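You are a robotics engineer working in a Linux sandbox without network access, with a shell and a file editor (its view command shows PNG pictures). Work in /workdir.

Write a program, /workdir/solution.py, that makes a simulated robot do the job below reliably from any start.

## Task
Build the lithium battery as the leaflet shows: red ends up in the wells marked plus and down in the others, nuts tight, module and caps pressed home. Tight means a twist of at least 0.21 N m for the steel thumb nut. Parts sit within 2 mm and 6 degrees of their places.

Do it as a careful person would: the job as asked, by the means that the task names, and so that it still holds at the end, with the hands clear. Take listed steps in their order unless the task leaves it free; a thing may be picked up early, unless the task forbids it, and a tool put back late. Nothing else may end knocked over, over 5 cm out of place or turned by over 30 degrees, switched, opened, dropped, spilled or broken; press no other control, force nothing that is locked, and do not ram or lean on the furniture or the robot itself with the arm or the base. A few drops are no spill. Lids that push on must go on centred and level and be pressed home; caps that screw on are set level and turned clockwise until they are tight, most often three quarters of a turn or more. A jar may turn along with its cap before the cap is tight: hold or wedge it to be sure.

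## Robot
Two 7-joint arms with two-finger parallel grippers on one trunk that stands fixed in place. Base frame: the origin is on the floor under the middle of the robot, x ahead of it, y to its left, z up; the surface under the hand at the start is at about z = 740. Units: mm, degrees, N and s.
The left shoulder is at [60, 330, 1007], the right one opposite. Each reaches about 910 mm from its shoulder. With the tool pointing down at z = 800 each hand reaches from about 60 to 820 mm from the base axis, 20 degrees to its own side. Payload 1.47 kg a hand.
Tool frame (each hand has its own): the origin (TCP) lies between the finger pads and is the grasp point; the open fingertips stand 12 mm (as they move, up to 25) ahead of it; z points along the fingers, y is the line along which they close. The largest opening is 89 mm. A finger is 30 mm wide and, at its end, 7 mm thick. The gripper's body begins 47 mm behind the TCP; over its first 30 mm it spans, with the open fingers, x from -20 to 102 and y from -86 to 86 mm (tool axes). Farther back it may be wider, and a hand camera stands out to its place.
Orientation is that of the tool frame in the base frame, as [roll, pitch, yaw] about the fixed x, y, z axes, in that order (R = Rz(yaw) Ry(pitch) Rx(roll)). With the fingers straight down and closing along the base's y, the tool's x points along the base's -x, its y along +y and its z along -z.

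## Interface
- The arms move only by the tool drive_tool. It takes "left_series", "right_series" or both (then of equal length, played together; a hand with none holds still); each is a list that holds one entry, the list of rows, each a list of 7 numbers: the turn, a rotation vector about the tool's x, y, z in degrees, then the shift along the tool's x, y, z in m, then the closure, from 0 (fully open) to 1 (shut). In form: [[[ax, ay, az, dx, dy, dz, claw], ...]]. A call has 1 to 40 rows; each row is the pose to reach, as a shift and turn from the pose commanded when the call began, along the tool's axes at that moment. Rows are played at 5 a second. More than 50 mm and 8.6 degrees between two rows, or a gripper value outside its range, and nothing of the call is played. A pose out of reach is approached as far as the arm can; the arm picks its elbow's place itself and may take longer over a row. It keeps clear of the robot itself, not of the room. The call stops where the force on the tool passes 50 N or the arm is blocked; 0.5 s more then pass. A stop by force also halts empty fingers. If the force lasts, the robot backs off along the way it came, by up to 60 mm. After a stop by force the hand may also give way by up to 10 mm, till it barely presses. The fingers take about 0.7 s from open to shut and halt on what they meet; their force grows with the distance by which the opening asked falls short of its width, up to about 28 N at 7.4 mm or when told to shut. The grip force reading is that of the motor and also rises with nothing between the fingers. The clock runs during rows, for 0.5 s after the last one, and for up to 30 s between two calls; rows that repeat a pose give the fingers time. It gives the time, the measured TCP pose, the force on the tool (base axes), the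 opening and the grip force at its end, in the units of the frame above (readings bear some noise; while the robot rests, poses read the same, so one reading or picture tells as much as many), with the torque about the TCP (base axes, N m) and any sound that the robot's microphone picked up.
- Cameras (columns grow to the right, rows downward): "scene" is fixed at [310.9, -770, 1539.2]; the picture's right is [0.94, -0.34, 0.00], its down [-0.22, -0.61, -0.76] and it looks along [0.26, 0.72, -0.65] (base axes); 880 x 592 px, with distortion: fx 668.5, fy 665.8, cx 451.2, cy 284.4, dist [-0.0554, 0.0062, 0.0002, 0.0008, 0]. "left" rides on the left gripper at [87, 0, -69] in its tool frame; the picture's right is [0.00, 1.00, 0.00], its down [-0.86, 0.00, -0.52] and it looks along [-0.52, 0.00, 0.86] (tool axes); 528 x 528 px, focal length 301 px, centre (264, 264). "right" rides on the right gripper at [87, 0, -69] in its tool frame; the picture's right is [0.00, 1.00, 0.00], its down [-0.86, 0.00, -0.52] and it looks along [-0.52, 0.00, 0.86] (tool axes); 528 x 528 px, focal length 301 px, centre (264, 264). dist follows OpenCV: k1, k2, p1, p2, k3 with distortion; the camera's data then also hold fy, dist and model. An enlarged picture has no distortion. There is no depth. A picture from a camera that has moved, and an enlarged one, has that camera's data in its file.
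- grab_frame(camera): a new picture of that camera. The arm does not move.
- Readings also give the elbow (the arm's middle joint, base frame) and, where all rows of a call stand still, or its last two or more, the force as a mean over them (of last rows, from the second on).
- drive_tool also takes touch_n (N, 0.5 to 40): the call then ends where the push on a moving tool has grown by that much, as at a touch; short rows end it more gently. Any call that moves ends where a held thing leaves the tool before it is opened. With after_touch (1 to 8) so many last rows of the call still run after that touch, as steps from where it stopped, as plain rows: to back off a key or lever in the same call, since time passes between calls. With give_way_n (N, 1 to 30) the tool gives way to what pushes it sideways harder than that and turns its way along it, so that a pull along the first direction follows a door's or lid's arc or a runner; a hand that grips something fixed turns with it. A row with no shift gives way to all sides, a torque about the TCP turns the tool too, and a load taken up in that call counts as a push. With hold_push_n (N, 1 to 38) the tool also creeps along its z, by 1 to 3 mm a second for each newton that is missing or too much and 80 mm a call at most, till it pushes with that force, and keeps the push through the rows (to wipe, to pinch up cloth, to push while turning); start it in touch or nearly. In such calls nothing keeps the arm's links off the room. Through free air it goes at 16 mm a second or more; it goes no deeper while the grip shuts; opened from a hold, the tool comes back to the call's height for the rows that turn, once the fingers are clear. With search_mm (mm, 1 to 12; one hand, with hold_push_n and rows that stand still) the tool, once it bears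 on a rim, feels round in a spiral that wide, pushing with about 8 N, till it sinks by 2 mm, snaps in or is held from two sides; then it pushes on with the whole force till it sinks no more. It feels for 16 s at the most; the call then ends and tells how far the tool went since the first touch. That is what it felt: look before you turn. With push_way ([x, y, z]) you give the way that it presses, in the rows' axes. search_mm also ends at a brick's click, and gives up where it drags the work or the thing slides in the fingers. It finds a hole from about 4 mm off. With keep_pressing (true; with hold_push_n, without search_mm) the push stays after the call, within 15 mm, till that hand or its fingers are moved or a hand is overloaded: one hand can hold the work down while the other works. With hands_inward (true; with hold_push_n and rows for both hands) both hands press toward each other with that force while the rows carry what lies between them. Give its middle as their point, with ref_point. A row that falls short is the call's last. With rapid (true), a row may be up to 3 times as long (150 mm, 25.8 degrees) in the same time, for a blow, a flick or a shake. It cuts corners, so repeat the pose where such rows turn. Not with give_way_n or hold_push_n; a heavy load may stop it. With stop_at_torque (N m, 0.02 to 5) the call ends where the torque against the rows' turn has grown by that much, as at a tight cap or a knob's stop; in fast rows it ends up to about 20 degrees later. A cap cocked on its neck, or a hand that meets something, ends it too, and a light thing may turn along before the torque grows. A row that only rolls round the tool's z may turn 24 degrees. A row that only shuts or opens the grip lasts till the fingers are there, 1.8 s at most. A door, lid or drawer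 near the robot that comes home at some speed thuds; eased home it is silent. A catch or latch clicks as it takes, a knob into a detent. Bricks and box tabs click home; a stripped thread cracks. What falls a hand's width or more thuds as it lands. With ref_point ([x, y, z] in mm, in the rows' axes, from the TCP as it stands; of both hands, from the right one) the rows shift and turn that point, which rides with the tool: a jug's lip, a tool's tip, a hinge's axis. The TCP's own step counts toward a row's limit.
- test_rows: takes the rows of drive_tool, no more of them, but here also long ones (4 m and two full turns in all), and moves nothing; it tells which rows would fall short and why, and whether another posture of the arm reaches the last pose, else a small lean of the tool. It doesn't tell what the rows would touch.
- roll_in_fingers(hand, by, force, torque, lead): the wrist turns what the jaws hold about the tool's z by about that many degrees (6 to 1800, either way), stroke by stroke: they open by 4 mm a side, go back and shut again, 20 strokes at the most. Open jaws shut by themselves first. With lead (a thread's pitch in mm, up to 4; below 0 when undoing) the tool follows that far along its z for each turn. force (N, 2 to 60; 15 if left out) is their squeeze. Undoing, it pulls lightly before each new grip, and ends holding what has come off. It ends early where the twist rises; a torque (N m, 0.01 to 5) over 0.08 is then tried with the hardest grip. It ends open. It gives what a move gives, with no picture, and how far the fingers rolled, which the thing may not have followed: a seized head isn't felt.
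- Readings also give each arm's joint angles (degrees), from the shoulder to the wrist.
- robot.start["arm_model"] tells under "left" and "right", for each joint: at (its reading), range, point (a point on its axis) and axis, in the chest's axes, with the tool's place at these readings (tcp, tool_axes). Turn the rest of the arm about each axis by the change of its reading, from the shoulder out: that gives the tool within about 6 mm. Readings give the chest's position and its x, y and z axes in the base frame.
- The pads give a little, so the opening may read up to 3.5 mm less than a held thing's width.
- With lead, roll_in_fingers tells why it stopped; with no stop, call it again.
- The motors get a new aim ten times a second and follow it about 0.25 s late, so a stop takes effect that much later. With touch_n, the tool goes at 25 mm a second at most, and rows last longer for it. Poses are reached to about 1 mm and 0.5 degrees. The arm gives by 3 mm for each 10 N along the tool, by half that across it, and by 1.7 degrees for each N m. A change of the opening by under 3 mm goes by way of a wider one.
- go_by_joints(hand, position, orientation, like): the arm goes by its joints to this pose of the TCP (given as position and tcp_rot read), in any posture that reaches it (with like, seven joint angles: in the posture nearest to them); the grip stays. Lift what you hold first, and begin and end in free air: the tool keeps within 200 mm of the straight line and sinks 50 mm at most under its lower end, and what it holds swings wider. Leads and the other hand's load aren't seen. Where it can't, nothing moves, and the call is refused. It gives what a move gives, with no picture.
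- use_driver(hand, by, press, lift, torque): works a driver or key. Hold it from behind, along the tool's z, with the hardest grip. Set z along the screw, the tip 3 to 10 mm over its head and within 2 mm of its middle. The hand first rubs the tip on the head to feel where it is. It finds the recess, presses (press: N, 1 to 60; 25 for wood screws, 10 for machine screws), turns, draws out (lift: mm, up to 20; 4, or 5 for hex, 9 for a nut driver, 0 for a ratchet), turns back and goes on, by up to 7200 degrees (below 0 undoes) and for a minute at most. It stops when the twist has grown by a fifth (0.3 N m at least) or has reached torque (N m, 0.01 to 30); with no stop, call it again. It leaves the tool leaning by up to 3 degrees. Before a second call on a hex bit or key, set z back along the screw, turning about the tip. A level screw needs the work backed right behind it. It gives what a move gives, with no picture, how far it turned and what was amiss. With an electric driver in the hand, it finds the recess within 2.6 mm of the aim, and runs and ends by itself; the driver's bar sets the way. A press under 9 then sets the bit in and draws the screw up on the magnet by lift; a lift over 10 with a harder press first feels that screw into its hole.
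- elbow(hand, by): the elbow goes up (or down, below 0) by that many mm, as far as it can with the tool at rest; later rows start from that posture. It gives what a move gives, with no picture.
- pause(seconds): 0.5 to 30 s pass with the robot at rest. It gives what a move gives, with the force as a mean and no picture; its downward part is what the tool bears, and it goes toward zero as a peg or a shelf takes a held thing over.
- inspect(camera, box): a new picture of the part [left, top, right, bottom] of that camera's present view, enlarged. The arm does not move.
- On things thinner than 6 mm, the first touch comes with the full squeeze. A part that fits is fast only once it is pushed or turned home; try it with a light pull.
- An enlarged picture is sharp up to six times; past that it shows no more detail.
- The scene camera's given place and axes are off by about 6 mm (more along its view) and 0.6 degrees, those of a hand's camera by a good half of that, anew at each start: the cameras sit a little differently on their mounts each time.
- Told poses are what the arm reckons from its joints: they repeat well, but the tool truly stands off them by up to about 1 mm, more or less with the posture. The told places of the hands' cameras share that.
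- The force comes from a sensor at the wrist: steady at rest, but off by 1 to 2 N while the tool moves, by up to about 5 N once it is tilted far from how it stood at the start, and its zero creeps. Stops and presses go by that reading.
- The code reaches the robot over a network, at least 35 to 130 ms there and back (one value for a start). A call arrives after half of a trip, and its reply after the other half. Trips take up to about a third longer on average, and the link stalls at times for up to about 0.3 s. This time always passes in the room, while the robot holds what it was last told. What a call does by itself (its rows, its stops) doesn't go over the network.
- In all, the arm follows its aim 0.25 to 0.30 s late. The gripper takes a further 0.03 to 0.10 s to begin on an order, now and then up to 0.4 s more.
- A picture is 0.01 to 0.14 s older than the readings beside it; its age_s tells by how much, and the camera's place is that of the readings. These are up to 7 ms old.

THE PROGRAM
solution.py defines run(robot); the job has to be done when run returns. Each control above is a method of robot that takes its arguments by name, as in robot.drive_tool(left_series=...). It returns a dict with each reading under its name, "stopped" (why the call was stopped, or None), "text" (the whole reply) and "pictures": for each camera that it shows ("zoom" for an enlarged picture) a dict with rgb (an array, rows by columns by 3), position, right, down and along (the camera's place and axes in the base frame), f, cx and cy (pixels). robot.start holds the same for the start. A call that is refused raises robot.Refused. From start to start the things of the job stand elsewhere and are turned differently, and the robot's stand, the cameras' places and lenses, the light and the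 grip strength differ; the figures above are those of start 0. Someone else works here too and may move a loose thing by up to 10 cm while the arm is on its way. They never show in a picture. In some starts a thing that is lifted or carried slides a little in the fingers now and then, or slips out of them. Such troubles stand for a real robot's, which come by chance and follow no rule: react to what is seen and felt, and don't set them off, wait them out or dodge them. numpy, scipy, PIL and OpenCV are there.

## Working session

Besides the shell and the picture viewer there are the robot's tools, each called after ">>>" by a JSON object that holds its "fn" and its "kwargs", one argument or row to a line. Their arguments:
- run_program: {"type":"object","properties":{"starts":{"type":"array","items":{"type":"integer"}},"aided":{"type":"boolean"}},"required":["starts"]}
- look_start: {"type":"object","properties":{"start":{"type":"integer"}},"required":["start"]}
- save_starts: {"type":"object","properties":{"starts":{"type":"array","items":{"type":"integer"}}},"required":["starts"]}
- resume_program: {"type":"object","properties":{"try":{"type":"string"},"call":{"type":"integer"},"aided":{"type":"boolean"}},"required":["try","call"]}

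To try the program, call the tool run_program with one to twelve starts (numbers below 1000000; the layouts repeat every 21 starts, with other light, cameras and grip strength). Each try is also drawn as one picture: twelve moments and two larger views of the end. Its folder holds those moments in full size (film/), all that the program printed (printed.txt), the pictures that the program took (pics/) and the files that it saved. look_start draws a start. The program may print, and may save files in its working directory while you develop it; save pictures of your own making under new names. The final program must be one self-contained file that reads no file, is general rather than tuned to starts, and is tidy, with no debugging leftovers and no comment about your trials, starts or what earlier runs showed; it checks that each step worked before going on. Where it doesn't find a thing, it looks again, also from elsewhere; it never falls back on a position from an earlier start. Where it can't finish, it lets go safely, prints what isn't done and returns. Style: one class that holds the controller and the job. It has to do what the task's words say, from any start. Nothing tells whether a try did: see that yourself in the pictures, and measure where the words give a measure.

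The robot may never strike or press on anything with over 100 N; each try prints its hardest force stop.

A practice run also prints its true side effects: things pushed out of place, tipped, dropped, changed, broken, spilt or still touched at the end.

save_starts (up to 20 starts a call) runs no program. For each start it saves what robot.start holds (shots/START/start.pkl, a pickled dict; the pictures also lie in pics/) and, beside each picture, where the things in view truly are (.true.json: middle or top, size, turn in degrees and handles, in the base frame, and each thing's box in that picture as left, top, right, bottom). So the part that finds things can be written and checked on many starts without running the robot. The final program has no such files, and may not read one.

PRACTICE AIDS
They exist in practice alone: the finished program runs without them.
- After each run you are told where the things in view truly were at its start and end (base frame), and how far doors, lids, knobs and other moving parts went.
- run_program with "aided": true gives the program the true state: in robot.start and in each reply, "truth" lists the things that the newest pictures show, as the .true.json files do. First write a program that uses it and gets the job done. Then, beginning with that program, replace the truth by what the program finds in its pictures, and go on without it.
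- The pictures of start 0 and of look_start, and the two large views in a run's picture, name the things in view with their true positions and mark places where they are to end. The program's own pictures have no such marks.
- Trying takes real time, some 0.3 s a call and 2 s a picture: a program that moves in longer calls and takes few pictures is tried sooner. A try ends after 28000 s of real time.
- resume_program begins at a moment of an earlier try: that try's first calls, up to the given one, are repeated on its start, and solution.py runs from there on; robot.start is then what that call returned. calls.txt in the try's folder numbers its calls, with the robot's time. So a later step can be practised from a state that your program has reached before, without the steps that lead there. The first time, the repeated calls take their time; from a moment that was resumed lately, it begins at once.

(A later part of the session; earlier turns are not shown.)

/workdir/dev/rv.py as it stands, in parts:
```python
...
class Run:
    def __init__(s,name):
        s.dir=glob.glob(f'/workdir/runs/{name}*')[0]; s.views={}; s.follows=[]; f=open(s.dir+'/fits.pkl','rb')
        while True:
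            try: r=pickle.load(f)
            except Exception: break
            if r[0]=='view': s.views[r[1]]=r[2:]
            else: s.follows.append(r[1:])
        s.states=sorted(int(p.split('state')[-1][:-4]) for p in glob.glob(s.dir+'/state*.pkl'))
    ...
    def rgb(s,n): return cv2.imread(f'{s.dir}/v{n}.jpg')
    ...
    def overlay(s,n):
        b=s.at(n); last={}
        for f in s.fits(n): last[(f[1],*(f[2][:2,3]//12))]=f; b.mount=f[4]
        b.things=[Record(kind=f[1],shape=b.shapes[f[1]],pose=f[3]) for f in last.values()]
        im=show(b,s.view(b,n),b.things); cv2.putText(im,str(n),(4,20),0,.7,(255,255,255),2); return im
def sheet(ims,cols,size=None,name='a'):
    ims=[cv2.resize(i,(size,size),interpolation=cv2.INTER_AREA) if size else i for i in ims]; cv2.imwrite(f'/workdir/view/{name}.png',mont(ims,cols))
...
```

```bash
cd /workdir && for s in 4 12 2; do echo "--- $s"; grep -E "GAUGE|follow (lid|nut) .*v\[[0-9]+, [0-9]+, [0-9]+\]|^==|!!" runs/021_start$s/trace.txt | awk '/== bring nut/{f=1} f' | cut -c1-150 | head -50; done
```

```text
--- 4
== bring nut call 422 t595 done 26
== run_down  call 481 t715 done 27
    follow lid True q0.87 n428 d[-0.   0.2 -0.4] r[-0.1  0.1  0. ] at [633.8 -39.3 821.5] v[484, 485, 488]
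    follow nut True q0.94 n212 d[-0.   0.   2.8] r[-0.1  0.1 -0. ] at [633.9  97.6 851.5] v[484, 485, 488]
GAUGE [633.89  97.57 851.47] gap 6.49
    follow lid True q0.88 n435 d[ 0.   0.2 -0.3] r[-0.2 -0.   0. ] at [633.8 -39.4 821.6] v[512, 513, 516]
    follow nut True q0.92 n214 d[ 0.  -0.1 -3. ] r[-0.2 -0.  -0. ] at [634.   97.4 845.5] v[512, 513, 516]
GAUGE [633.97  97.4  845.5 ] gap 0.75
== bring nut call 517 t790 done 28
== run_down  call 574 t896 done 29
    follow lid True q0.89 n488 d[ 0.   0.  -0.1] r[-0. -0.  0.] at [634.7 -38.5 821.9] v[577, 578, 581]
    follow nut True q0.92 n212 d[-0.2  0.1  3.4] r[-0.1  0.   0. ] at [ 634.3 -175.4  852.4] v[577, 578, 581]
GAUGE [ 634.29 -175.43  852.43] gap 6.40
    follow lid True q0.89 n484 d[ 0.  -0.  -0.2] r[0.  0.1 0. ] at [634.5 -38.6 821.8] v[605, 606, 609]
    follow nut True q0.93 n212 d[-0.   0.  -2.5] r[-0.   0.1  0. ] at [ 634.1 -175.5  846.5] v[605, 606, 609]
GAUGE [ 634.07 -175.49  846.5 ] gap 0.80
== tighten  call 610 t968 done 30
    follow lid True q0.88 n483 d[ 0. -0. -0.] r[0.1 0.  0. ] at [634.6 -38.6 822. ] v[613, 614, 617]
    follow nut True q0.92 n212 d[-0.  -0.  -2.4] r[-0.1 -0.1 -0. ] at [ 634.3 -175.6  846.7] v[613, 614, 617]
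GAUGE [ 634.3  -175.6   846.73] gap 0.91
!! RECOVER the nut does not get tight
== recover call 664 t1051 done 30
    follow lid True q0.90 n474 d[ 0.  -0.1 -0.5] r[-0.   0.   0.1] at [634.7 -38.8 821.4] v[697, 698, 701]
    follow nut True q0.96 n212 d[-0.1  0.1 -2.8] r[-0.   0.1  0. ] at [ 634.2 -175.6  846. ] v[697, 698, 701]
GAUGE [ 634.17 -175.59  846.  ] gap 0.70
== tighten  call 739 t1138 done 31
    follow lid True q0.87 n423 d[-0.   0.2 -0.4] r[-0.1  0.1  0. ] at [633.8 -39.8 821.6] v[743, 744, 747]
    follow nut True q0.93 n212 d[ 0.  -0.  -2.9] r[-0.1  0.1 -0. ] at [634.2  97.1 845.8] v[743, 744, 747]
GAUGE [634.18  97.1  845.78] gap 0.72
!! RECOVER the nut does not get tight
== recover call 794 t1221 done 31
    follow lid True q0.88 n414 d[-0.   0.2 -0.5] r[-0.1  0.1  0.1] at [633.8 -39.9 821.4] v[827, 828, 831]
    follow nut True q0.92 n212 d[ 0.1  0.1 -3. ] r[-0. -0. -0.] at [634.3  97.  845.6] v[827, 828, 831]
GAUGE [634.33  96.98 845.58] gap 0.76
== tighten  call 843 t1272 done 32
    follow lid True q0.88 n452 d[ 0.1 -0.1 -0.6] r[-0.  -0.   0.1] at [634.8 -39.1 821.3] v[847, 848, 851]
    follow nut True q0.94 n212 d[-0.1  0.1 -2.8] r[-0.1  0.   0. ] at [ 634.  -175.9  846. ] v[847, 848, 851]
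GAUGE [ 634.03 -175.89  845.97] gap 0.70
== bring module call 879 t1325 done 33
!! RECOVER no way was found to bring the module to its place
== recover call 879 t1325 done 33
!! RECOVER no way was found to bring the module to its place
== recover call 908 t1375 done 33
!! RECOVER no way was found to bring the module to its place
== recover call 937 t1428 done 33
!! RECOVER no way was found to bring the module to its place
== recover call 966 t1479 done 33
!! RECOVER no way was found to bring the module to its place
== recover call 995 t1529 done 33
== end call 1024 t1576 done 33
--- 12
== bring nut call 397 t563 done 26
== run_down  call 433 t649 done 27
    follow lid True q0.90 n560 d[-0.  -0.   0.1] r[-0.1 -0.  -0. ] at [586.3 -38.8 822.1] v[436, 437, 440]
    follow nut True q0.94 n208 d[-0.2 -0.1  3.5] r[ 0.1 -0.   0. ] at [585.7  98.2 852.4] v[436, 437, 440]
GAUGE [585.69  98.16 852.37] gap 6.56
    follow lid True q0.91 n547 d[-0.3  0.1  1. ] r[-0.7 -0.1 -0.2] at [586.5 -38.7 823.1] v[464, 465, 468]
    follow nut True q0.93 n212 d[ 0.  -0.  -2.7] r[-0.   0.1 -0. ] at [585.6  98.1 846.4] v[464, 465, 468]
GAUGE [585.63  98.14 846.4 ] gap 0.81
== bring nut call 469 t730 done 28
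!! RECOVER the nut is not where it was
== recover call 481 t783 done 28
    follow nut False q0.46 n293 d[0. 0. 0.] r[0. 0. 0.] at [488.2 228.2 763.6] v[484, 485, 486]
== run_down  call 546 t899 done 29
    follow lid True q0.89 n493 d[-0.1 -0.3  0.7] r[-0.2 -0.   0. ] at [585.6 -38.9 822.9] v[549, 550, 553]
    follow nut True q0.93 n204 d[-0.3 -0.4  2.7] r[0.1 0.  0. ] at [ 586.1 -175.9  852.4] v[549, 550, 553]
GAUGE [ 586.09 -175.9   852.4 ] gap 4.46
    follow lid True q0.90 n495 d[-0.  -0.   0.1] r[-0.2 -0.1  0. ] at [585.8 -38.9 822.3] v[570, 571, 574]
    follow nut True q0.93 n212 d[-0.1 -0.3 -1.7] r[ 0.1  0.1 -0. ] at [ 586.2 -176.   848.1] v[570, 571, 574]
GAUGE [ 586.24 -176.    848.09] gap 0.74
== tighten  call 575 t959 done 30
    follow lid True q0.90 n493 d[0.  0.  0.2] r[-0.1 -0.1  0. ] at [585.8 -39.  822.4] v[578, 579, 582]
    follow nut True q0.92 n212 d[-0.2 -0.2 -1.7] r[ 0.1 -0.   0. ] at [ 586.2 -176.1  848.1] v[578, 579, 582]
GAUGE [ 586.25 -176.07  848.14] gap 0.76
!! RECOVER the nut does not get tight
== recover call 631 t1069 done 30
    follow lid True q0.91 n496 d[ 0.1 -0.  -0.4] r[-0.1 -0.  -0.1] at [585.5 -39.1 821.5] v[664, 665, 668]
    follow nut True q0.90 n216 d[ 0.3  0.1 -2.6] r[-0. -0. -0.] at [ 586.2 -176.   846.2] v[664, 665, 668]
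GAUGE [ 586.19 -176.01  846.19] gap 0.61
== tighten  call 686 t1141 done 31
    follow lid True q0.90 n553 d[-0.  0. -0.] r[-0.1 -0.  -0. ] at [586.1 -38.9 822. ] v[689, 690, 693]
    follow nut True q0.92 n212 d[ 0.  -0.1 -2.6] r[-0. -0. -0.] at [585.8  98.  846.5] v[689, 690, 693]
GAUGE [585.83  98.05 846.45] gap 0.72
== tighten  call 702 t1170 done 32
    follow lid True q0.90 n495 d[ 0.  -0.  -0.3] r[-0.   0.  -0.1] at [585.6 -39.  821.7] v[705, 706, 709]
    follow nut True q0.93 n214 d[ 0.3  0.  -2.5] r[ 0.   0.1 -0. ] at [ 586.2 -175.9  846.3] v[705, 706, 709]
GAUGE [ 586.24 -175.91  846.26] gap 0.69
== bring module call 718 t1196 done 33
== bring black cap call 749 t1238 done 34
!! RECOVER no way was found to bring the black cap to its place
== recover call 749 t1238 done 34
!! RECOVER no way was found to bring the black cap to its place
== recover call 778 t1293 done 34
!! RECOVER no way was found to bring the black cap to its place
== recover call 807 t1352 done 34
!! RECOVER no way was found to bring the black cap to its place
== recover call 836 t1409 done 34
!! RECOVER no way was found to bring the black cap to its place
== recover call 865 t1465 done 34
== end call 894 t1522 done 34
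--- 2
== bring nut call 507 t824 done 26
!! RECOVER the nut slipped out of the fingers
== recover call 523 t854 done 26
== run_down  call 611 t1043 done 27
    follow lid True q0.88 n545 d[-0.  -0.3 -0.1] r[-0.2 -0.  -0.1] at [535.1 -88.9 821.9] v[614, 615, 618]
    follow nut True q0.90 n208 d[ 0.3 -0.1  3. ] r[-0.  0. -0.] at [534.4  48.3 851.8] v[614, 615, 618]
GAUGE [534.41  48.33 851.78] gap 6.48
    follow lid True q0.89 n548 d[-0.1 -0.1  0.1] r[-0.3  0.  -0.1] at [535.4 -88.8 822.1] v[642, 643, 646]
    follow nut True q0.91 n212 d[ 0.  -0.1 -2.6] r[ 0.  0. -0.] at [534.6  48.3 846.2] v[642, 643, 646]
GAUGE [534.59  48.31 846.24] gap 0.92
    follow lid True q0.91 n510 d[-1.2  0.1  2.7] r[-1.6 -0.  -0.4] at [535.5 -88.5 824.8] v[655, 656, 659]
    follow nut True q0.90 n212 d[ 0.2 -0.1 -3.1] r[ 0.  -0.1  0. ] at [534.6  48.3 845.7] v[655, 656, 659]
GAUGE [534.57  48.33 845.66] gap 1.01
    follow lid True q0.78 n515 d[-0.2 -0.2  5.5] r[-2.8 -0.1  0.3] at [536.4 -88.7 827.5] v[668, 669, 672]
    follow nut True q0.91 n212 d[ 0.1 -0.3 -3.4] r[-0.  0. -0.] at [534.6  48.2 845.5] v[668, 669, 672]
GAUGE [534.61  48.25 845.47] gap 0.75
== bring nut call 673 t1171 done 28
!! RECOVER go_by_joints was refused: it found no way there; nothing moved
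== recover call 710 t1348 done 28
    follow nut True q0.74 n286 d[-0.3 -0.4  0. ] r[-0.  -0.   0.1] at [ 647.5 -479.3  750.1] v[720, 721, 722]
!! RECOVER the holder is not where it was
== recover call 807 t1559 done 28
    follow nut True q0.90 n106 d[ 1.1 -1.1  0. ] r[-0.   0.  -0.1] at [ 647.8 -479.8  751.3] v[817, 818, 819]
!! RECOVER the holder is not where it was
== recover call 862 t1633 done 28
    follow nut True q0.89 n222 d[ 1.1 -1.2  0. ] r[-0. -0. -0.] at [ 648.3 -480.8  750.9] v[872, 873, 874]
!! RECOVER the holder is not where it was
== recover call 917 t1706 done 28
    follow nut True q0.88 n214 d[ 0.6 -0.9  0. ] r[-0.  0. -0.] at [ 648.1 -480.5  751. ] v[927, 928, 929]
!! RECOVER the holder is not where it was
== recover call 972 t1780 done 28
    follow nut True q0.87 n220 d[ 0.9 -1.2 -0. ] r[-0. -0.  0.] at [ 648.9 -480.8  751.1] v[982, 983, 984]
== end call 1008 t1820 done 28
```

```bash
cd /workdir && awk '/== tighten/{f=1} f' runs/021_start12/trace.txt | grep -v "follow\|search" | head -75 | cut -c1-200
```

```text
== tighten  call 575 t959 done 30
  #576 t965 r go_by [ 586.3 -176.   919.5] g37.2 F[ 0.2 -1.  -0.9] Mz-0.01   
  #580 t971 r go_by [ 586.7 -176.   919.5] g37.2 F[ 0.4 -0.4 -0.6] Mz-0.01   
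GAUGE [ 586.25 -176.07  848.14] gap 0.76
  #584 t974 r drive1 [ 586.1 -176.   892.8] g37.2 F[ 0.5 -0.5 -0.7] Mz-0.01   
  #585 t976 r drive6 [ 586.4 -175.8  871. ] g37.2 F[ 0.6 -0.7 -0.7] Mz-0.01 {'touch_n': 4}  
  #586 t984 r drive31 [ 586.1 -175.7  870.2] g28.0 F[-2.   0.2 -0.5] Mz0.03 {'stop_at_torque': 0.1}  
  #587 t988 r drive11 [ 586.6 -175.6  870.6] g37.2 F[-0.2 -0.7 -0.5] Mz0.00   
  #588 t998 r drive31 [ 586.1 -175.6  869.7] g27.2 F[-0.1  0.1 -0.9] Mz-0.06 {'stop_at_torque': 0.1} STOP 
  #589 t1002 r drive11 [ 586.4 -175.2  870.3] g36.8 F[ 0.4 -0.4 -0.5] Mz-0.01   
  #590 t1004 r drive4 [ 586.  -175.6  869.9] g28.0 F[-0.1 -0.3 -1.3] Mz0.05 {'stop_at_torque': 0.5}  
  #591 t1005 r drive4 [ 586.  -175.6  869.8] g28.0 F[ 0.3 -0.6 -0.8] Mz0.04 {'stop_at_torque': 0.5}  
  #592 t1007 r drive4 [ 586.  -175.6  869.8] g28.0 F[ 0.6 -0.8 -0.7] Mz0.06 {'stop_at_torque': 0.5}  
  #593 t1009 r drive4 [ 586.  -175.6  869.8] g28.0 F[ 0.5 -0.7 -0.9] Mz0.06 {'stop_at_torque': 0.5}  
  #594 t1010 r drive4 [ 586.  -175.6  869.8] g28.0 F[ 0.2 -0.3 -1.2] Mz0.05 {'stop_at_torque': 0.5}  
  #595 t1012 r drive4 [ 586.  -175.6  869.8] g28.0 F[ 0.2  0.  -0.9] Mz0.07 {'stop_at_torque': 0.5}  
  #596 t1013 r drive4 [ 586.1 -175.6  869.8] g28.0 F[ 0.2 -0.5 -1.1] Mz0.05 {'stop_at_torque': 0.5}  
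  #597 t1015 r drive4 [ 586.1 -175.6  869.8] g28.0 F[ 0.5 -0.7 -0.6] Mz0.06 {'stop_at_torque': 0.5}  
  #598 t1016 r drive4 [ 586.1 -175.6  869.8] g28.0 F[ 0.  -0.3 -0.7] Mz0.04 {'stop_at_torque': 0.5}  
  #599 t1018 r drive4 [ 586.1 -175.6  869.8] g28.0 F[ 0.3 -0.7 -0.9] Mz0.07 {'stop_at_torque': 0.5}  
  #600 t1020 r drive4 [ 586.1 -175.8  869.9] g28.0 F[ 0.4 -0.1 -0.6] Mz0.07 {'stop_at_torque': 0.5}  
  #601 t1021 r drive4 [ 586.1 -175.8  869.9] g28.0 F[ 0.2 -0.3 -0.8] Mz0.06 {'stop_at_torque': 0.5}  
  #602 t1023 r drive4 [ 586.1 -175.8  869.9] g28.0 F[ 0.4 -0.4 -0.8] Mz0.10 {'stop_at_torque': 0.5}  
  #603 t1024 r drive4 [ 586.1 -175.8  869.9] g28.0 F[ 0.6 -0.6 -1.3] Mz0.05 {'stop_at_torque': 0.5}  
  #604 t1026 r drive4 [ 586.1 -175.8  869.9] g28.0 F[ 0.4 -0.5 -0.8] Mz0.08 {'stop_at_torque': 0.5}  
  #605 t1027 r drive4 [ 586.1 -175.8  869.9] g28.0 F[ 0.4 -0.6 -0.8] Mz0.07 {'stop_at_torque': 0.5}  
  #606 t1029 r drive4 [ 586.2 -175.8  869.9] g28.0 F[ 0.4 -0.8 -0.8] Mz0.08 {'stop_at_torque': 0.5}  
  #607 t1031 r drive4 [ 586.2 -175.8  869.9] g28.0 F[ 0.7 -0.6 -1.1] Mz0.11 {'stop_at_torque': 0.5}  
  #608 t1032 r drive4 [ 586.2 -175.8  869.9] g28.0 F[ 0.3 -0.7 -0.7] Mz0.07 {'stop_at_torque': 0.5}  
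  #609 t1034 r drive4 [ 586.2 -175.8  869.8] g28.0 F[ 0.6 -0.1 -0.5] Mz0.13 {'stop_at_torque': 0.5}  
  #610 t1035 r drive4 [ 586.2 -175.8  869.8] g28.0 F[ 0.4 -0.5 -1.2] Mz0.08 {'stop_at_torque': 0.5}  
  #611 t1037 r drive4 [ 586.2 -175.8  869.8] g28.0 F[ 0.4 -0.5 -1. ] Mz0.12 {'stop_at_torque': 0.5}  
  #612 t1038 r drive4 [ 586.3 -175.7  869.8] g28.0 F[ 0.9 -0.7 -1. ] Mz0.10 {'stop_at_torque': 0.5}  
  #613 t1040 r drive4 [ 586.3 -175.8  869.8] g27.6 F[ 0.  -0.6 -0.9] Mz0.14 {'stop_at_torque': 0.5}  
  #614 t1042 r drive4 [ 586.3 -175.8  869.8] g27.6 F[ 0.2 -0.7 -1. ] Mz0.11 {'stop_at_torque': 0.5}  
  #615 t1043 r drive4 [ 586.3 -175.8  869.8] g27.2 F[ 0.3 -0.7 -0.7] Mz0.04 {'stop_at_torque': 0.5}  
  #616 t1045 r drive4 [ 586.3 -175.8  869.8] g27.2 F[ 0.8 -0.7 -0.8] Mz0.13 {'stop_at_torque': 0.5}  
  #617 t1046 r drive4 [ 586.3 -175.8  869.8] g27.2 F[ 0.9 -1.  -0.8] Mz0.14 {'stop_at_torque': 0.5}  
  #618 t1048 r drive4 [ 586.3 -175.8  869.8] g27.2 F[ 0.3 -0.5 -0.9] Mz0.15 {'stop_at_torque': 0.5}  
  #619 t1049 r drive4 [ 586.4 -175.8  869.8] g27.2 F[ 0.1 -0.6 -0.7] Mz0.11 {'stop_at_torque': 0.5}  
  #620 t1051 r drive4 [ 586.4 -175.9  869.8] g27.2 F[ 0.3 -0.5 -1. ] Mz0.18 {'stop_at_torque': 0.5}  
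  #621 t1054 r drive4 [ 586.4 -175.9  869.8] g27.2 F[ 1.2 -0.6 -1. ] Mz0.19 {'stop_at_torque': 0.5}  
  #622 t1055 r drive4 [ 586.4 -175.9  869.8] g26.8 F[ 0.5 -0.9 -1. ] Mz0.13 {'stop_at_torque': 0.5}  
  #623 t1057 r drive4 [ 586.4 -175.9  869.7] g27.2 F[ 0.7 -1.1 -0.8] Mz0.27 {'stop_at_torque': 0.5}  
  #624 t1059 r drive4 [ 586.4 -175.9  869.7] g27.2 F[ 0.1 -0.9 -0.8] Mz0.16 {'stop_at_torque': 0.5}  
  #625 t1060 r drive4 [ 586.4 -175.9  869.7] g27.2 F[ 0.7 -0.6 -1.1] Mz0.14 {'stop_at_torque': 0.5}  
  #626 t1062 r drive4 [ 586.4 -176.   869.7] g27.2 F[ 0.4  0.  -1. ] Mz0.26 {'stop_at_torque': 0.5}  
  #627 t1064 r drive4 [ 586.4 -176.   869.7] g27.2 F[ 0.  -1.1 -0.7] Mz0.20 {'stop_at_torque': 0.5}  
  #628 t1065 r drive4 [ 586.4 -176.   869.7] g27.2 F[-0.4 -1.2 -0.5] Mz0.25 {'stop_at_torque': 0.5}  
  #629 t1067 r drive4 [ 586.4 -176.   869.7] g27.2 F[ 0.5 -0.7 -0.7] Mz0.29 {'stop_at_torque': 0.5}  
  #630 t1068 r drive1 [ 586.4 -176.1  869.6] g37.6 F[ 0.  -0.4 -1.2] Mz-0.01   
  #631 t1069 r drive2 [ 586.9 -176.5  914.4] g37.6 F[-0.1 -0.4 -0.9] Mz-0.01   
!! RECOVER the nut does not get tight
== recover call 631 t1069 done 30
  #632 t1072 r go_by [ 553.3 -208.4 1172.6] g37.6 F[ 0.4 -0.1 -0.8] Mz0.01   
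  #639 t1079 r go_by [ 567.9 -311.3 1172.3] g37.2 F[ 0.2 -0.6 -1.5] Mz0.00   
  #646 t1084 r go_by [ 339.7 -362.7 1169.8] g37.6 F[ 0.6 -0.4 -1.3] Mz-0.01   
  #647 t1087 l go_by [ 574.   226.6 1173.7] g36.8 F[-0.1  0.5  0.6] Mz-0.04   
  #654 t1093 l go_by [ 544.3  128.5 1173.3] g36.8 F[-0.5  0.9  0.8] Mz0.00   
survey {}
  #661 t1099 l go_by [ 339.8  363.4 1169.7] g36.8 F[0.  0.3 0.3] Mz-0.01   
  #662 t1102 r go_by [ 585.8 -174.5  919. ] g37.6 F[ 0.5 -0.5 -0.9] Mz-0.02   
  #666 t1108 r go_by [ 585.2 -175.1  918.9] g37.6 F[ 0.6 -0.9 -1.5] Mz-0.02   
GAUGE [ 586.19 -176.01  846.19] gap 0.61
  #670 t1112 r drive1 [ 586.5 -175.8  891.6] g37.6 F[ 0.7 -0.4 -1.2] Mz-0.02   
  #671 t1114 r drive6 [ 586.5 -175.6  868.6] g37.6 F[ 0.5 -0.8 -0.6] Mz-0.01 {'touch_n': 4}  
  #672 t1116 r drive31 [ 586.6 -176.2  868.3] g27.6 F[ 1.7 -1.3 -1.3] Mz-0.07 {'stop_at_torque': 0.1} STOP 
  #673 t1117 r drive2 [ 586.3 -175.3  869. ] g37.2 F[ 0.4 -0.4 -1.2] Mz-0.02   
  #674 t1119 r drive4 [ 585.9 -175.5  868.8] g28.0 F[ 0.7 -0.9 -1. ] Mz0.18 {'stop_at_torque': 0.5}  
  #675 t1121 r drive4 [ 585.9 -175.4  868.6] g28.0 F[ 0.5 -0.5 -1.1] Mz0.18 {'stop_at_torque': 0.5}  
  #676 t1122 r drive4 [ 585.6 -175.4  868.3] g28.0 F[-0.1 -0.7 -1. ] Mz0.16 {'stop_at_torque': 0.5}  
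  #677 t1125 r drive4 [ 585.6 -175.4  868. ] g27.6 F[ 1.4 -0.3 -0.9] Mz0.11 {'stop_at_torque': 0.5}  
  #678 t1127 r drive4 [ 585.6 -175.3  867.9] g27.6 F[ 1.6  0.4 -1.3] Mz0.13 {'stop_at_torque': 0.5}  
  #679 t1129 r drive4 [ 585.9 -175.9  867.9] g27.6 F[ 1.7 -0.2 -3.1] Mz0.02 {'stop_at_torque': 0.5}  
  #680 t1131 r drive4 [ 585.8 -175.5  868. ] g27.2 F[ 0.8 -0.2 -3.7] Mz0.12 {'stop_at_torque': 0.5}  
```

```bash
cd /workdir && awk '/#680 /{f=1} f' runs/021_start12/trace.txt | grep -v "follow\|search" | head -62 | cut -c1-170; echo; for s in 4; do awk '/== tighten/{f=1} f' runs/021_start$s/trace.txt | grep -E "stop_at_torque|^==" | awk '{ if($1=="==") printf "\n%s\n",$0; else {for(i=1;i<=NF;i++) if($i ~ /^Mz/) printf "%s%s(%s) ", substr($i,3), ($NF=="STOP"?"S":""), substr($4,6)}}'; done
```

```text
  #680 t1131 r drive4 [ 585.8 -175.5  868. ] g27.2 F[ 0.8 -0.2 -3.7] Mz0.12 {'stop_at_torque': 0.5}  
  #681 t1132 r drive4 [ 585.8 -175.6  868.1] g26.8 F[ 1.1 -0.3 -4.2] Mz0.24 {'stop_at_torque': 0.5}  
  #682 t1134 r drive4 [ 585.9 -175.7  868.2] g27.2 F[ 0.1 -0.9 -1.4] Mz0.20 {'stop_at_torque': 0.5}  
  #683 t1136 r drive4 [ 585.9 -175.7  868.2] g27.2 F[ 1.1 -0.6 -1.5] Mz0.21 {'stop_at_torque': 0.5}  
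  #684 t1138 r drive4 [ 585.8 -175.6  868.1] g27.2 F[ 1.9 -0.1 -2.1] Mz0.30 {'stop_at_torque': 0.5}  
  #685 t1140 r drive1 [ 586.  -175.5  868.4] g37.2 F[ 0.3 -0.1 -1. ] Mz-0.01   
  #686 t1141 r drive2 [ 586.1 -175.3  914.2] g37.2 F[ 0.6 -0.5 -1. ] Mz-0.03   
== tighten  call 686 t1141 done 31
  #687 t1146 r go_by [585.1  98.4 917.8] g37.2 F[ 0.6 -0.4 -1.1] Mz-0.01   
  #691 t1153 r go_by [584.4  98.  919.1] g37.2 F[ 0.7 -0.4 -0.8] Mz-0.02   
GAUGE [585.83  98.05 846.45] gap 0.72
  #695 t1157 r drive1 [586.3  98.3 892.1] g37.2 F[ 0.3 -0.8 -1. ] Mz-0.02   
  #696 t1159 r drive6 [586.3  98.5 869.9] g37.2 F[ 0.6 -0.8 -1.1] Mz-0.01 {'touch_n': 4}  
  #697 t1161 r drive31 [586.3  98.  870.3] g27.2 F[ 0.2 -0.7 -0.6] Mz0.02 {'stop_at_torque': 0.1} STOP 
  #698 t1163 r drive2 [586.4  98.2 869.3] g36.8 F[ 0.6 -0.7 -0.9] Mz-0.01   
  #699 t1165 r drive4 [586.   98.3 869.2] g27.2 F[-0.5 -0.8 -1. ] Mz0.22 {'stop_at_torque': 0.5}  
  #700 t1167 r drive4 [585.8  98.1 869. ] g27.6 F[-0.6  1.  -0.9] Mz0.39 {'stop_at_torque': 0.5}  
  #701 t1168 r drive1 [586.4  97.5 869.8] g36.4 F[ 0.6 -0.7 -0.9] Mz-0.02   
  #702 t1170 r drive2 [586.2  97.6 914.1] g36.4 F[ 0.6 -0.5 -0.7] Mz-0.02   
== tighten  call 702 t1170 done 32
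  #703 t1174 r go_by [ 586.3 -176.5  918.3] g36.4 F[ 0.6 -0.9 -1. ] Mz-0.02   
  #707 t1181 r go_by [ 586.5 -175.7  918.9] g36.4 F[ 1.1 -0.6 -0.9] Mz-0.02   
GAUGE [ 586.24 -175.91  846.26] gap 0.69
  #711 t1184 r drive1 [ 586.2 -176.   891.1] g36.4 F[ 0.5 -0.6 -1.3] Mz-0.01   
  #712 t1186 r drive6 [ 586.6 -176.2  869.2] g36.4 F[ 0.6 -0.8 -1.1] Mz-0.01 {'touch_n': 4}  
  #713 t1188 r drive31 [ 586.3 -176.1  868.7] g27.2 F[ 1.1 -0.3 -0.7] Mz-0.02 {'stop_at_torque': 0.1} STOP 
  #714 t1189 r drive2 [ 586.4 -176.2  868.9] g36.8 F[ 0.6 -0.8 -1. ] Mz-0.01   
  #715 t1191 r drive4 [ 586.4 -176.1  868.7] g27.2 F[ 1.8 -0.5 -0.8] Mz0.21 {'stop_at_torque': 0.5}  
  #716 t1193 r drive4 [ 586.3 -176.1  868.7] g27.2 F[ 0.1 -1.2 -0.7] Mz0.30 {'stop_at_torque': 0.5}  
  #717 t1194 r drive1 [ 586.2 -176.1  869.3] g37.2 F[ 0.2 -0.5 -0.9] Mz-0.01   
  #718 t1196 r drive2 [ 586.3 -176.   914.5] g37.2 F[ 0.4 -0.9 -1.7] Mz0.01   
== bring module call 718 t1196 done 33
PLAN module right final=True cost0.3 [ 433. -388.  769.]->[586. -39. 857.] lean 0/0 w67.6 grip[-0.   0.  13.1] 0.2s
  #719 t1199 r go_by [ 467.3 -363.   913. ] g37.2 F[ 1.  -0.9 -0.9] Mz0.00   
  #722 t1203 r go_by [ 459.1 -422.2  913.2] g37.2 F[ 0.8 -0.7 -0.7] Mz-0.02   
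PLAN module right final=True cost0.3 [ 433. -387.  769.]->[586. -39. 857.] lean 0/0 w67.6 grip[-0.   0.  13.1] 0.2s
  #725 t1206 r drive1 [ 459.  -422.   913.3] g77.2 F[ 0.8 -0.4 -0.5] Mz-0.01   
  #726 t1209 r go_by [ 433.3 -387.1  916.3] g77.2 F[ 0.5 -0.8 -1. ] Mz-0.01   
  #730 t1212 r drive3 [ 433.3 -387.   803.7] g77.2 F[ 1.  -0.3 -0.7] Mz-0.01   
  #731 t1214 r drive6 [ 432.9 -387.   781.8] g77.2 F[ 1.  -0.9 -0.6] Mz-0.01 {'touch_n': 4}  
  #732 t1216 r drive1 [ 433.  -387.1  782.1] g68.0 F[ 1.1 -0.7 -0.5] Mz-0.01   
  #733 t1218 r drive4 [ 432.5 -387.   915.6] g68.0 F[ 0.9 -0.8 -1. ] Mz-0.01   
  #734 t1220 r go_by [585.3 -38.4 920.5] g68.0 F[ 0.8 -0.5 -1.4] Mz-0.01   
  #738 t1224 r drive1 [585.8 -38.4 890.3] g68.0 F[ 0.5 -0.9 -1.5] Mz-0.01   
  #742 t1229 r drive12 [585.6 -38.5 877.5] g68.0 F[ 0.6 -1.  -1. ] Mz-0.02 {'touch_n': 4} STOP 
  #744 t1234 r drive1 [585.3 -38.5 869.9] g68.0 F[ 0.1 -0.3 -0.4] Mz-0.01   
  #745 t1235 r drive1 [585.3 -38.5 869.8] g78.0 F[ 0.1 -0.6 -0.5] Mz0.00   
  #746 t1237 r drive2 [585.7 -38.2 914.2] g78.0 F[ 0.7 -0.8 -1.3] Mz-0.01   
== bring black cap call 749 t1238 done 34
!! RECOVER no way was found to bring the black cap to its place
== recover call 749 t1238 done 34
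  #750 t1270 r go_by [ 634.1 -247.9 1161.4] g78.0 F[ 0.4 -1.2 -1.2] Mz0.02   
  #757 t1277 r go_by [ 534.9 -232.7 1176.2] g78.0 F[ 0.2 -0.5 -0.8] Mz-0.04   
  #764 t1283 r go_by [ 339.6 -362.7 1169.8] g78.0 F[ 0.6 -0.7 -1.1] Mz-0.01   
  #765 t1286 l go_by [ 630.6  156.3 1162.6] g36.8 F[-0.5  0.3  0.3] Mz-0.03   
  #772 t1291 l go_by [ 548.1  212.5 1177.1] g36.8 F[-0.1  0.5  0.5] Mz-0.01   
survey {}
!! RECOVER no way was found to bring the black cap to its place
== recover call 778 t1293 done 34
  #779 t1328 l go_by [ 574.9  226.8 1173.6] g36.8 F[-0.1  0.3  0.4] Mz-0.03   
  #786 t1336 l go_by [ 545.3  128.6 1173.8] g36.8 F[0.  0.4 0.1] Mz-0.03   
  #793 t1340 l go_by [ 339.6  363.  1169.8] g36.8 F[-0.2  0.2  0.3] Mz-0.01   


== tighten  call 610 t968 done 30
-0.07S(31) 0.09(4) 0.09(4) 0.09(4) 0.11(4) 0.10(4) 0.15(4) 0.10(4) 0.13(4) 0.12(4) 0.13(4) 0.12(4) 0.15(4) 0.23(4) 0.13(4) 0.16(4) 0.18(4) 0.17(4) 0.20(4) 0.17(4) 0.19(4) 0.24(4) 0.28(4) 0.21(4) 0.25(4) 0.14(4) 0.17(4) 0.25(4) 0.18(4) 0.16(4) 0.15(4) 0.09(4) 0.12(4) 0.06(4) 0.00(4) 0.13(4) 0.12(4) 0.15(4) 0.17(4) 0.21(4) 0.15(4) 
== recover call 664 t1051 done 30
-0.05S(31) 0.14(4) 0.15(4) 0.10(4) 0.12(4) 0.05(4) 0.00(4) 0.10(4) 0.20(4) 0.24(4) 0.23(4) 0.19(4) 0.21(4) 0.17(4) 0.14(4) 0.04(4) 0.02(4) -0.01(4) 0.17(4) 0.28(4) 0.26(4) 0.22(4) 0.21(4) 0.15(4) 0.16(4) 0.09(4) 0.06(4) -0.04(4) 0.06(4) 0.16(4) 0.28(4) 0.31(4) 
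== tighten  call 739 t1138 done 31
-0.01S(31) 0.16(4) 0.26(4) 0.23(4) 0.20(4) 0.15(4) 0.16(4) 0.13(4) 0.12(4) 0.05(4) 0.00(4) 0.06(4) 0.19(4) 0.21(4) 0.19(4) 0.15(4) 0.14(4) 0.18(4) 0.09(4) 0.05(4) 0.03(4) 0.03(4) 0.09(4) 0.21(4) 0.30(4) 0.27(4) 0.22(4) 0.23(4) 0.17(4) 0.10(4) 0.10(4) 0.03(4) -0.03(4) 0.10(4) 0.27(4) 0.27(4) 0.27(4) 0.19(4) 0.20(4) 0.15(4) 0.16(4) 
== recover call 794 t1221 done 31
-0.06S(31) 0.06(4) -0.05(4) 0.12(4) 0.15(4) 0.34(4) 
== tighten  call 843 t1272 done 32
0.01S(31) 0.16(4) 0.20(4) 0.14(4) 0.14(4) 0.14(4) 0.07(4) 0.03(4) -0.01(4) 0.17(4) 0.26(4) 0.29(4) 0.25(4) 0.18(4) 0.17(4) 0.12(4) 0.10(4) 0.06(4) -0.04(4) 0.09(4) 0.19(4) 0.31(4) 
== bring module call 879 t1325 done 33

== recover call 879 t1325 done 33

== recover call 908 t1375 done 33

== recover call 937 t1428 done 33

== recover call 966 t1479 done 33

== recover call 995 t1529 done 33

== end call 1024 t1576 done 33
```

```bash
cd /workdir && for s in 1 6 10 16 2 4 12; do echo "--- $s"; awk '/== bring divider/{f=1} /== bring lid/{f=0} /!! RECOVER/{if(f) exit} f' runs/021_start$s/trace.txt | grep -E "PLAN|touch_n|follow (div|hold)" | tail -9 | cut -c1-170; done
```

```text
--- 1
    follow holder True q0.85 n712 d[ 1.5 -0.3  0. ] r[-0.  0. -0.] at [585.8 -39.7 751. ] v[386, 387]
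    follow divider False q0.59 n74 d[0. 0. 0.] r[0. 0. 0.] at [585.1 -39.6 843.4] v[390, 391]
    follow divider False q0.48 n74 d[0. 0. 0.] r[0. 0. 0.] at [585.1 -39.6 843.4] v[390, 391]
    follow holder True q0.81 n480 d[-0.2 -0.4  0. ] r[-0.   0.  -0.1] at [585.5 -40.1 751. ] v[390, 391]
  #392 t678 r drive6 [585.6 -39.  859.7] g2.0 F[-1.1  0.1 -0.6] Mz0.04 {'touch_n': 4}  
  #394 t684 r drive5 [585.6 -39.7 830.6] g2.0 F[-2.4  0.3  1.2] Mz-0.02 {'touch_n': 7}  
    follow holder True q0.84 n523 d[0.1 0.1 0. ] r[-0.  0.  0.] at [585.6 -40.  751. ] v[398, 399]
    follow divider False q0.47 n134 d[0. 0. 0.] r[0. 0. 0.] at [585.7 -40.  793. ] v[398, 399]
    follow divider False q0.48 n134 d[0. 0. 0.] r[0. 0. 0.] at [585.7 -40.  793. ] v[398, 399]
--- 6
    follow holder True q0.84 n716 d[-0.1 -0.3  0. ] r[0.  0.  0.3] at [535.6 -88.5 751. ] v[453, 454]
    follow divider False q0.64 n38 d[0. 0. 0.] r[0. 0. 0.] at [536.2 -88.4 843. ] v[457, 458]
    follow divider False q0.62 n34 d[0. 0. 0.] r[0. 0. 0.] at [536.2 -88.4 843. ] v[457, 458]
    follow holder True q0.89 n481 d[ 0.3 -0.3  0. ] r[-0. -0.  0.] at [535.9 -88.8 751. ] v[457, 458]
  #459 t750 r drive6 [536.1 -88.2 859.7] g2.1 F[-0.3  0.5 -0.5] Mz0.03 {'touch_n': 4}  
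  #461 t755 r drive5 [535.7 -88.8 830.5] g2.1 F[-0.5  0.4  1.7] Mz0.00 {'touch_n': 7}  
    follow holder True q0.88 n542 d[-0.1  0.1  0. ] r[ 0.  -0.  -0.1] at [535.9 -88.6 751. ] v[465, 466]
    follow divider None q1.00 n4 d[0. 0. 0.] r[0. 0. 0.] at [535.9 -88.6 793. ] v[465, 466]
    follow divider True q0.87 n134 d[0.4 0.2 0.1] r[-0.1 -3.1 -0. ] at [536.2 -88.4 793.1] v[465, 466]
--- 10
    follow holder True q0.84 n746 d[-1.3  1.6  0. ] r[-0.   0.  -0.1] at [584.  -88.5 751. ] v[363, 364]
    follow divider False q0.63 n38 d[0. 0. 0.] r[0. 0. 0.] at [584.  -87.8 842.5] v[367, 368]
    follow divider False q0.72 n76 d[0. 0. 0.] r[0. 0. 0.] at [584.  -87.8 842.5] v[367, 368]
    follow holder True q0.86 n490 d[0.1 0.2 0. ] r[-0.   0.  -0.1] at [584.  -88.2 751. ] v[367, 368]
  #369 t461 r drive6 [584.  -87.5 859.3] g2.1 F[-1.8  0.  -0.3] Mz0.13 {'touch_n': 4}  
  #371 t465 r drive5 [583.8 -88.5 830.5] g2.1 F[-3.8 -0.7  2.9] Mz0.14 {'touch_n': 7}  
    follow holder True q0.87 n565 d[-0.1  0.   0. ] r[-0.1  0.  -0. ] at [583.9 -88.2 751. ] v[375, 376]
    follow divider False q0.50 n134 d[0. 0. 0.] r[0. 0. 0.] at [583.9 -88.1 793. ] v[375, 376]
    follow divider True q0.50 n134 d[0.7 0.6 1.4] r[0.6 0.4 0.1] at [584.6 -87.5 794.4] v[375, 376]
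--- 16
  #343 t538 r drive8 [ 420.3 -238.9  821.5] g10.3 F[-0.2  0.5 -0.3] Mz0.00 {'touch_n': 4}  
    follow divider True q0.95 n38 d[ 0.4 -0.  -0. ] r[-0.   0.2 -0.2] at [485.2 -38.4 917.7] v[348, 349]
    follow holder True q0.89 n720 d[ 1.7 -1.5  0. ] r[-0.   0.  -0.1] at [486.4 -39.6 751. ] v[348, 349]
    follow divider True q0.91 n38 d[0.3 0.3 0. ] r[-0.1  0.2  0. ] at [486.3 -39.6 843. ] v[352, 353]
    follow holder True q0.91 n486 d[-0.1  0.2  0. ] r[-0.  0. -0.] at [486.3 -39.5 751. ] v[352, 353]
  #354 t552 r drive5 [485.6 -39.4 859.1] g1.9 F[-0.1  0.6 -0.8] Mz0.00 {'touch_n': 4}  
  #356 t557 r drive5 [485.9 -39.4 830.4] g1.9 F[-0.1  1.   1.8] Mz0.01 {'touch_n': 7}  
    follow holder True q0.90 n550 d[ 0.  -0.1  0. ] r[-0.  0. -0.] at [486.3 -39.6 751. ] v[360, 361]
    follow divider True q0.87 n128 d[-0.5  0.2  0. ] r[-0.5  1.8 -0. ] at [485.8 -39.3 793. ] v[360, 361]
--- 2
  #428 t695 r drive8 [ 469.7 -289.2  820.5] g10.4 F[ 0.1 -0.4  0.1] Mz0.01 {'touch_n': 4}  head pan, tilt: [-6.9, 57.5]
    follow divider True q0.73 n36 d[-0.  0.  0.] r[ 0.  -0.  -0.2] at [535.2 -87.7 917.7] v[433, 434]
    follow holder True q0.88 n720 d[ 0.2 -1.6  0. ] r[0.  0.  0.1] at [535.3 -89.4 751. ] v[433, 434]
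    follow divider None q0.87 n16 d[0. 0. 0.] r[0. 0. 0.] at [535.2 -89.6 842.9] v[437, 438]
    follow holder True q0.91 n460 d[-0.1 -0.1  0. ] r[-0.  0. -0.] at [535.2 -89.4 751. ] v[437, 438]
  #439 t709 r drive6 [535.1 -88.4 858.8] g2.2 F[-0.5 -0.4 -0.7] Mz0.01 {'touch_n': 4}  head pan, tilt: [-6.9, 57.5]
  #441 t714 r drive5 [534.9 -88.9 829.9] g2.2 F[-0.5  1.4  2.6] Mz-0.01 {'touch_n': 7}  head pan, tilt: [-6.9, 57.5]
    follow holder True q0.91 n509 d[-0.  -0.2  0. ] r[-0.  0. -0.] at [535.2 -89.6 751. ] v[445, 446]
    follow divider True q0.61 n108 d[0.5 0.2 0. ] r[0.1 0.1 0.1] at [535.6 -89.4 793. ] v[445, 446]
--- 4
  #381 t552 r drive8 [ 569.1 -238.8  821.2] g9.9 F[ 0.  -0.2  0.4] Mz0.01 {'touch_n': 4}  
    follow divider True q0.98 n32 d[ 0.4 -0.  -0. ] r[-0.   0.2 -0.2] at [635.  -39.4 918. ] v[386, 387]
    follow holder True q0.90 n696 d[0.7 0.8 0. ] r[0.  0.  0.1] at [634.9 -38.7 751. ] v[386, 387]
    follow divider True q0.98 n32 d[ 0.1 -0.   0. ] r[0.  0.1 0.1] at [634.6 -38.6 843.2] v[390, 391]
    follow holder True q0.88 n450 d[ 0.3 -0.2  0.1] r[ 0.  0. -0.] at [635.2 -38.9 751.1] v[390, 391]
  #392 t563 r drive5 [634.2 -38.5 859.2] g2.0 F[-0.1 -0.1 -0.2] Mz0.01 {'touch_n': 4}  
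  #394 t567 r drive5 [635.  -38.6 830.5] g2.0 F[-1.3 -0.9  2.1] Mz0.01 {'touch_n': 7}  
    follow holder True q0.90 n504 d[-0.1  0.2  0. ] r[ 0.  0. -0.] at [635.2 -38.7 751. ] v[398, 399]
    follow divider True q0.61 n128 d[-0.9  0.2 -0. ] r[0.4 0.1 0. ] at [634.3 -38.5 793. ] v[398, 399]
--- 12
  #356 t511 r drive8 [ 521.5 -238.7  821.8] g10.0 F[ 0.1 -0.9 -0.5] Mz-0.04 {'touch_n': 4}  
    follow divider True q0.95 n36 d[ 0.1  0.  -0. ] r[-0.   0.1  0.2] at [585.3 -37.1 918.2] v[361, 362]
    follow holder True q0.88 n719 d[ 1.7 -2.1  0.1] r[ 0.   0.  -0.1] at [586.3 -39.4 751.1] v[361, 362]
    follow divider True q0.92 n36 d[0.4 0.  0. ] r[ 0.1  0.2 -0.1] at [586.4 -39.9 843.3] v[365, 366]
    follow holder True q0.89 n466 d[0.4 0.  0.1] r[ 0. -0.  0.] at [586.7 -39.4 751.1] v[365, 366]
  #367 t524 r drive5 [585.9 -40.1 860.4] g2.0 F[ 0.5 -0.6 -0.8] Mz-0.03 {'touch_n': 4}  
  #369 t528 r drive5 [586.3 -38.7 830.8] g2.0 F[-0.2  0.   0.5] Mz-0.04 {'touch_n': 7}  
    follow holder True q0.88 n531 d[ 0.  -0.   0.1] r[ 0.  -0.  -0.1] at [586.7 -39.4 751.1] v[373, 374]
    follow divider True q0.62 n108 d[0.5 0.6 0. ] r[-0.1  0.1  0.3] at [587.2 -38.8 793.1] v[373, 374]
```

```bash
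cd /workdir && awk '/== bring divider/{f=1} f' runs/021_start9/trace.txt | grep -vE "go_by|search|survey" | head -70 | cut -c1-170
```

```text
== bring divider call 379 t674 done 24
PLAN divider right final=True cost1.5 [ 519. -238.  784.]->[586. -39. 799.] lean 0/0 w2 grip[ 0.  -0.  37.4] 0.2s
  #381 t679 r drive1 [ 339.9 -363.1 1170.2] g10.0 F[-0.3  0.   0.3] Mz-0.01   
    follow divider True q0.96 n148 d[ 0.4 -0.3 -0. ] r[-0.  -0.   0.1] at [ 519.7 -238.5  784. ] v[384, 385]
  #386 t686 r drive3 [ 519.6 -239.2  852.1] g10.0 F[-0.6  0.4  0.7] Mz-0.01   
  #387 t689 r drive8 [ 519.9 -238.6  821.2] g10.0 F[0.  0.2 0.3] Mz-0.01 {'touch_n': 4}  
  #388 t690 r drive1 [ 520.  -238.7  821.1] g1.9 F[-0.4 -0.1  0.2] Mz-0.03   
  #389 t692 r drive4 [ 519.7 -238.5  955.7] g1.9 F[-0.5  0.3 -0.1] Mz-0.02   
    follow divider True q0.81 n72 d[-0.5  0.   0. ] r[-0.7  0.6  0.1] at [586.1 -39.  918.5] v[392, 393]
    follow holder True q0.86 n728 d[-1.4 -0.1  0. ] r[ 0.  0. -0.] at [584.8 -38.9 751. ] v[392, 393]
  #394 t698 r drive2 [584.6 -39.5 880.1] g1.9 F[-0.5  0.5 -0.5] Mz0.00   
    follow divider True q0.91 n70 d[-0.2  0.8  0. ] r[-0.2  0.4 -0.2] at [584.3 -38.7 843.4] v[396, 397]
    follow holder True q0.92 n476 d[ 0.1 -0.4  0. ] r[-0.   0.  -0.1] at [584.9 -39.4 751. ] v[396, 397]
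  #398 t703 r drive5 [584.8 -39.7 859.6] g1.9 F[-2.6  0.2 -0.8] Mz0.21 {'touch_n': 4}  
  #399 t706 r drive9 [585.5 -37.8 857.2] g1.9 F[-3.9  1.7  6.7] Mz0.21   
  #400 t708 r drive5 [585.2 -36.5 843.9] g1.9 F[-2.  -0.7  0.5] Mz0.09 {'touch_n': 7} STOP 
!! RECOVER the divider does not go into its slots
== recover call 400 t708 done 24
  #401 t711 r drive3 [583.5 -35.1 953.9] g1.9 F[-0.4  0.  -0.3] Mz0.00   
    follow divider True q0.75 n35 d[-0.1 -0.2 -0. ] r[ 0.2  0.3 -0.1] at [ 520.  -238.8  917.9] v[404]
  #405 t718 r drive3 [ 518.2 -237.3  853.4] g1.9 F[-0.5  0.4 -0.5] Mz0.01   
  #406 t719 r drive9 [ 519.3 -237.3  849.4] g1.9 F[0.  0.5 0.5] Mz-0.01 {'touch_n': 4} STOP 
  #407 t721 r drive1 [ 518.9 -237.4  849.3] g10.0 F[-0.3  0.4 -0.2] Mz-0.01   
  #408 t722 r drive2 [ 518.1 -236.4  910. ] g10.0 F[-0.6  0.2  0.2] Mz-0.01   
    follow divider True q0.66 n328 d[-2.7 -1.4 -0. ] r[ 0.  -0.  -0.1] at [ 517.9 -238.9  812.3] v[411, 412, 413]
    follow holder True q0.76 n2657 d[0.5 0.9 0.1] r[ 0.1  0.  -0.2] at [585.4 -38.4 751.1] v[411, 412, 413]
PLAN divider right final=True cost1.5 [ 518. -239.  812.]->[585. -38. 799.] lean 0/0 w2 grip[ 0.  -0.  37.4] 0.2s
    follow divider True q0.63 n134 d[ 0.  -0.3  0. ] r[-0.  0. -0.] at [ 517.9 -239.2  812.3] v[441, 442]
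  #443 t760 r drive2 [ 518.6 -238.9  881.3] g10.0 F[0.  0.2 0.5] Mz-0.02   
  #444 t763 r drive8 [ 518.1 -238.7  849.5] g10.0 F[-0.4  0.1  0.2] Mz0.00 {'touch_n': 4}  
  #445 t764 r drive1 [ 518.1 -238.8  849.5] g0.0 F[-0.3 -0.2  0.3] Mz-0.01   
  #446 t766 r drive3 [ 518.3 -238.5  955.1] g0.0 F[-0.3  0.4  0.2] Mz-0.02   
    follow divider False q0.06 n74 d[0. 0. 0.] r[0. 0. 0.] at [585.7 -38.1 917.7] v[449, 450]
    follow divider False q0.07 n74 d[0. 0. 0.] r[0. 0. 0.] at [585.7 -38.1 917.7] v[449, 450]
    follow holder True q0.86 n734 d[-0.5 -0.3  0. ] r[0.  0.  0.2] at [584.8 -38.8 751. ] v[449, 450]
  #451 t771 r drive2 [584.8 -37.8 879.5] g0.0 F[-0.7  0.1 -0.3] Mz-0.01   
    follow divider False q0.08 n74 d[0. 0. 0.] r[0. 0. 0.] at [585.1 -38.1 842.8] v[453, 454]
    follow divider False q0.06 n72 d[0. 0. 0.] r[0. 0. 0.] at [585.1 -38.1 842.8] v[453, 454]
    follow holder True q0.90 n482 d[ 0.1 -0.3  0. ] r[-0.  0.  0.] at [584.9 -39.  751. ] v[453, 454]
  #455 t775 r drive5 [585.1 -37.6 859.3] g0.0 F[-0.5  0.1  0. ] Mz0.00 {'touch_n': 4}  
  #456 t778 r drive10 [585.2 -37.9 850.8] g0.0 F[-0.4  0.2  0.2] Mz-0.03   
  #457 t780 r drive5 [585.1 -37.8 828.7] g0.0 F[-0.5 -0.1  0.4] Mz-0.01 {'touch_n': 7}  
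  #458 t781 r drive1 [585.1 -37.8 829.1] g10.0 F[-0.7  0.1  0.1] Mz-0.01   
  #459 t783 r drive3 [584.9 -37.5 909.4] g10.0 F[-0.2 -0.2  0.5] Mz-0.03   
    follow holder True q0.89 n537 d[ 0.1  0.1 -0. ] r[-0.  0. -0.] at [585.  -38.9 751. ] v[461, 462]
    follow divider False q0.07 n115 d[0. 0. 0.] r[0. 0. 0.] at [585.  -38.9 793. ] v[461, 462]
    follow divider False q0.11 n102 d[0. 0. 0.] r[0. 0. 0.] at [585.  -38.9 793. ] v[461, 462]
!! RECOVER the divider does not sit in its place
== recover call 462 t784 done 24
    follow divider False q0.04 n388 d[0. 0. 0.] r[0. 0. 0.] at [585.  -38.9 793. ] v[465, 466, 467]
    follow holder True q0.75 n2643 d[0.4 0.  0.1] r[ 0.   0.1 -0.3] at [585.4 -38.9 751.1] v[465, 466, 467]
PLAN divider right final=True cost1.5 [ 510. -239.  784.]->[585. -39. 799.] lean 0/0 w2 grip[ 0.  -0.  37.4] 0.1s
    follow divider True q0.96 n148 d[ 0.2 -0.2 -0. ] r[0.  0.  0.1] at [ 510.2 -238.9  784. ] v[495, 496]
  #497 t856 r drive3 [ 509.9 -239.3  852. ] g10.0 F[-0.6  0.3  0.1] Mz0.00   
  #498 t858 r drive8 [ 510.7 -238.8  822. ] g10.0 F[-0.9  0.1  0.1] Mz0.00 {'touch_n': 4}  
  #499 t859 r drive1 [ 510.5 -238.8  821.9] g1.9 F[-0.8  0.2  0.1] Mz0.03   
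  #500 t861 r drive4 [ 510.1 -239.   956. ] g1.9 F[-0.7  0.3 -0.4] Mz-0.01   
    follow divider True q0.89 n72 d[-0.5  0.2  0. ] r[-0.7  0.7  0.1] at [585.4 -39.3 918.4] v[503, 504]
    follow holder True q0.87 n740 d[-0.6  0.1  0. ] r[0.  0.  0.3] at [584.9 -38.8 751. ] v[503, 504]
  #505 t868 r drive2 [585.5 -39.6 881.1] g1.9 F[-0.8  0.2 -0.1] Mz-0.01   
    follow divider True q0.83 n70 d[-0.4  0.9  0. ] r[ 0.1  0.4 -0.1] at [584.9 -38.4 843.4] v[507, 508]
    follow holder True q0.90 n478 d[-0.1 -0.5  0. ] r[-0.  0. -0.] at [584.8 -39.2 751. ] v[507, 508]
  #509 t872 r drive5 [585.4 -39.  865.6] g1.9 F[-1.4  0.7  0. ] Mz0.05 {'touch_n': 4} STOP 
!! RECOVER the divider's corner does not go into its slot
== recover call 509 t872 done 24
  #510 t874 r drive3 [584.1 -39.4 960.9] g1.9 F[-0.6  0.1 -0.9] Mz-0.01   
    follow divider True q0.72 n35 d[ 0.1 -0.2  0. ] r[-0.3 -0.3 -0.1] at [ 510.4 -239.   918.3] v[513]
  #514 t880 r drive3 [ 509.1 -238.4  854.9] g1.9 F[-0.5  0.2 -0.3] Mz-0.01   
  #515 t882 r drive9 [ 509.9 -238.6  840.7] g1.9 F[-0.9  0.2  0.7] Mz0.01 {'touch_n': 4} STOP 
  #516 t884 r drive1 [ 509.9 -238.6  840.7] g10.0 F[-0.4  0.3  0.4] Mz0.00   
```

```bash
cd /workdir && cat > dev/mv.py <<'E'
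"""sheet of overlays from several runs: RUN:n,n RUN:n  [raw] [cols=3] [size=420]"""
from rv import *
ims=[]; opt=dict(a.split('=') for a in sys.argv[1:] if '=' in a)
for a in sys.argv[1:]:
    if ':' in a:
        name,ns=a.split(':'); r=Run(name+'/') if False else Run(name)
        for n in map(int,ns.split(',')):
            ims.append(r.rgb(n) if 'raw' in sys.argv else r.overlay(n))
sheet(ims,int(opt.get('cols',3)),int(opt.get('size',420)))
E
sed -i "s|s.dir=glob.glob(f'/workdir/runs/{name}\*')\[0\]|s.dir=(glob.glob(f'/workdir/runs/{name}')+glob.glob('/workdir/runs/%s_start%s'%tuple((name.split('_')+[0])[:2]))+glob.glob(f'/workdir/runs/{name}*'))[0]|" dev/rv.py; python3 dev/mv.py 021_1:398,399 021_10:368 021_9:396,397,385
```

```text
(no output)
```

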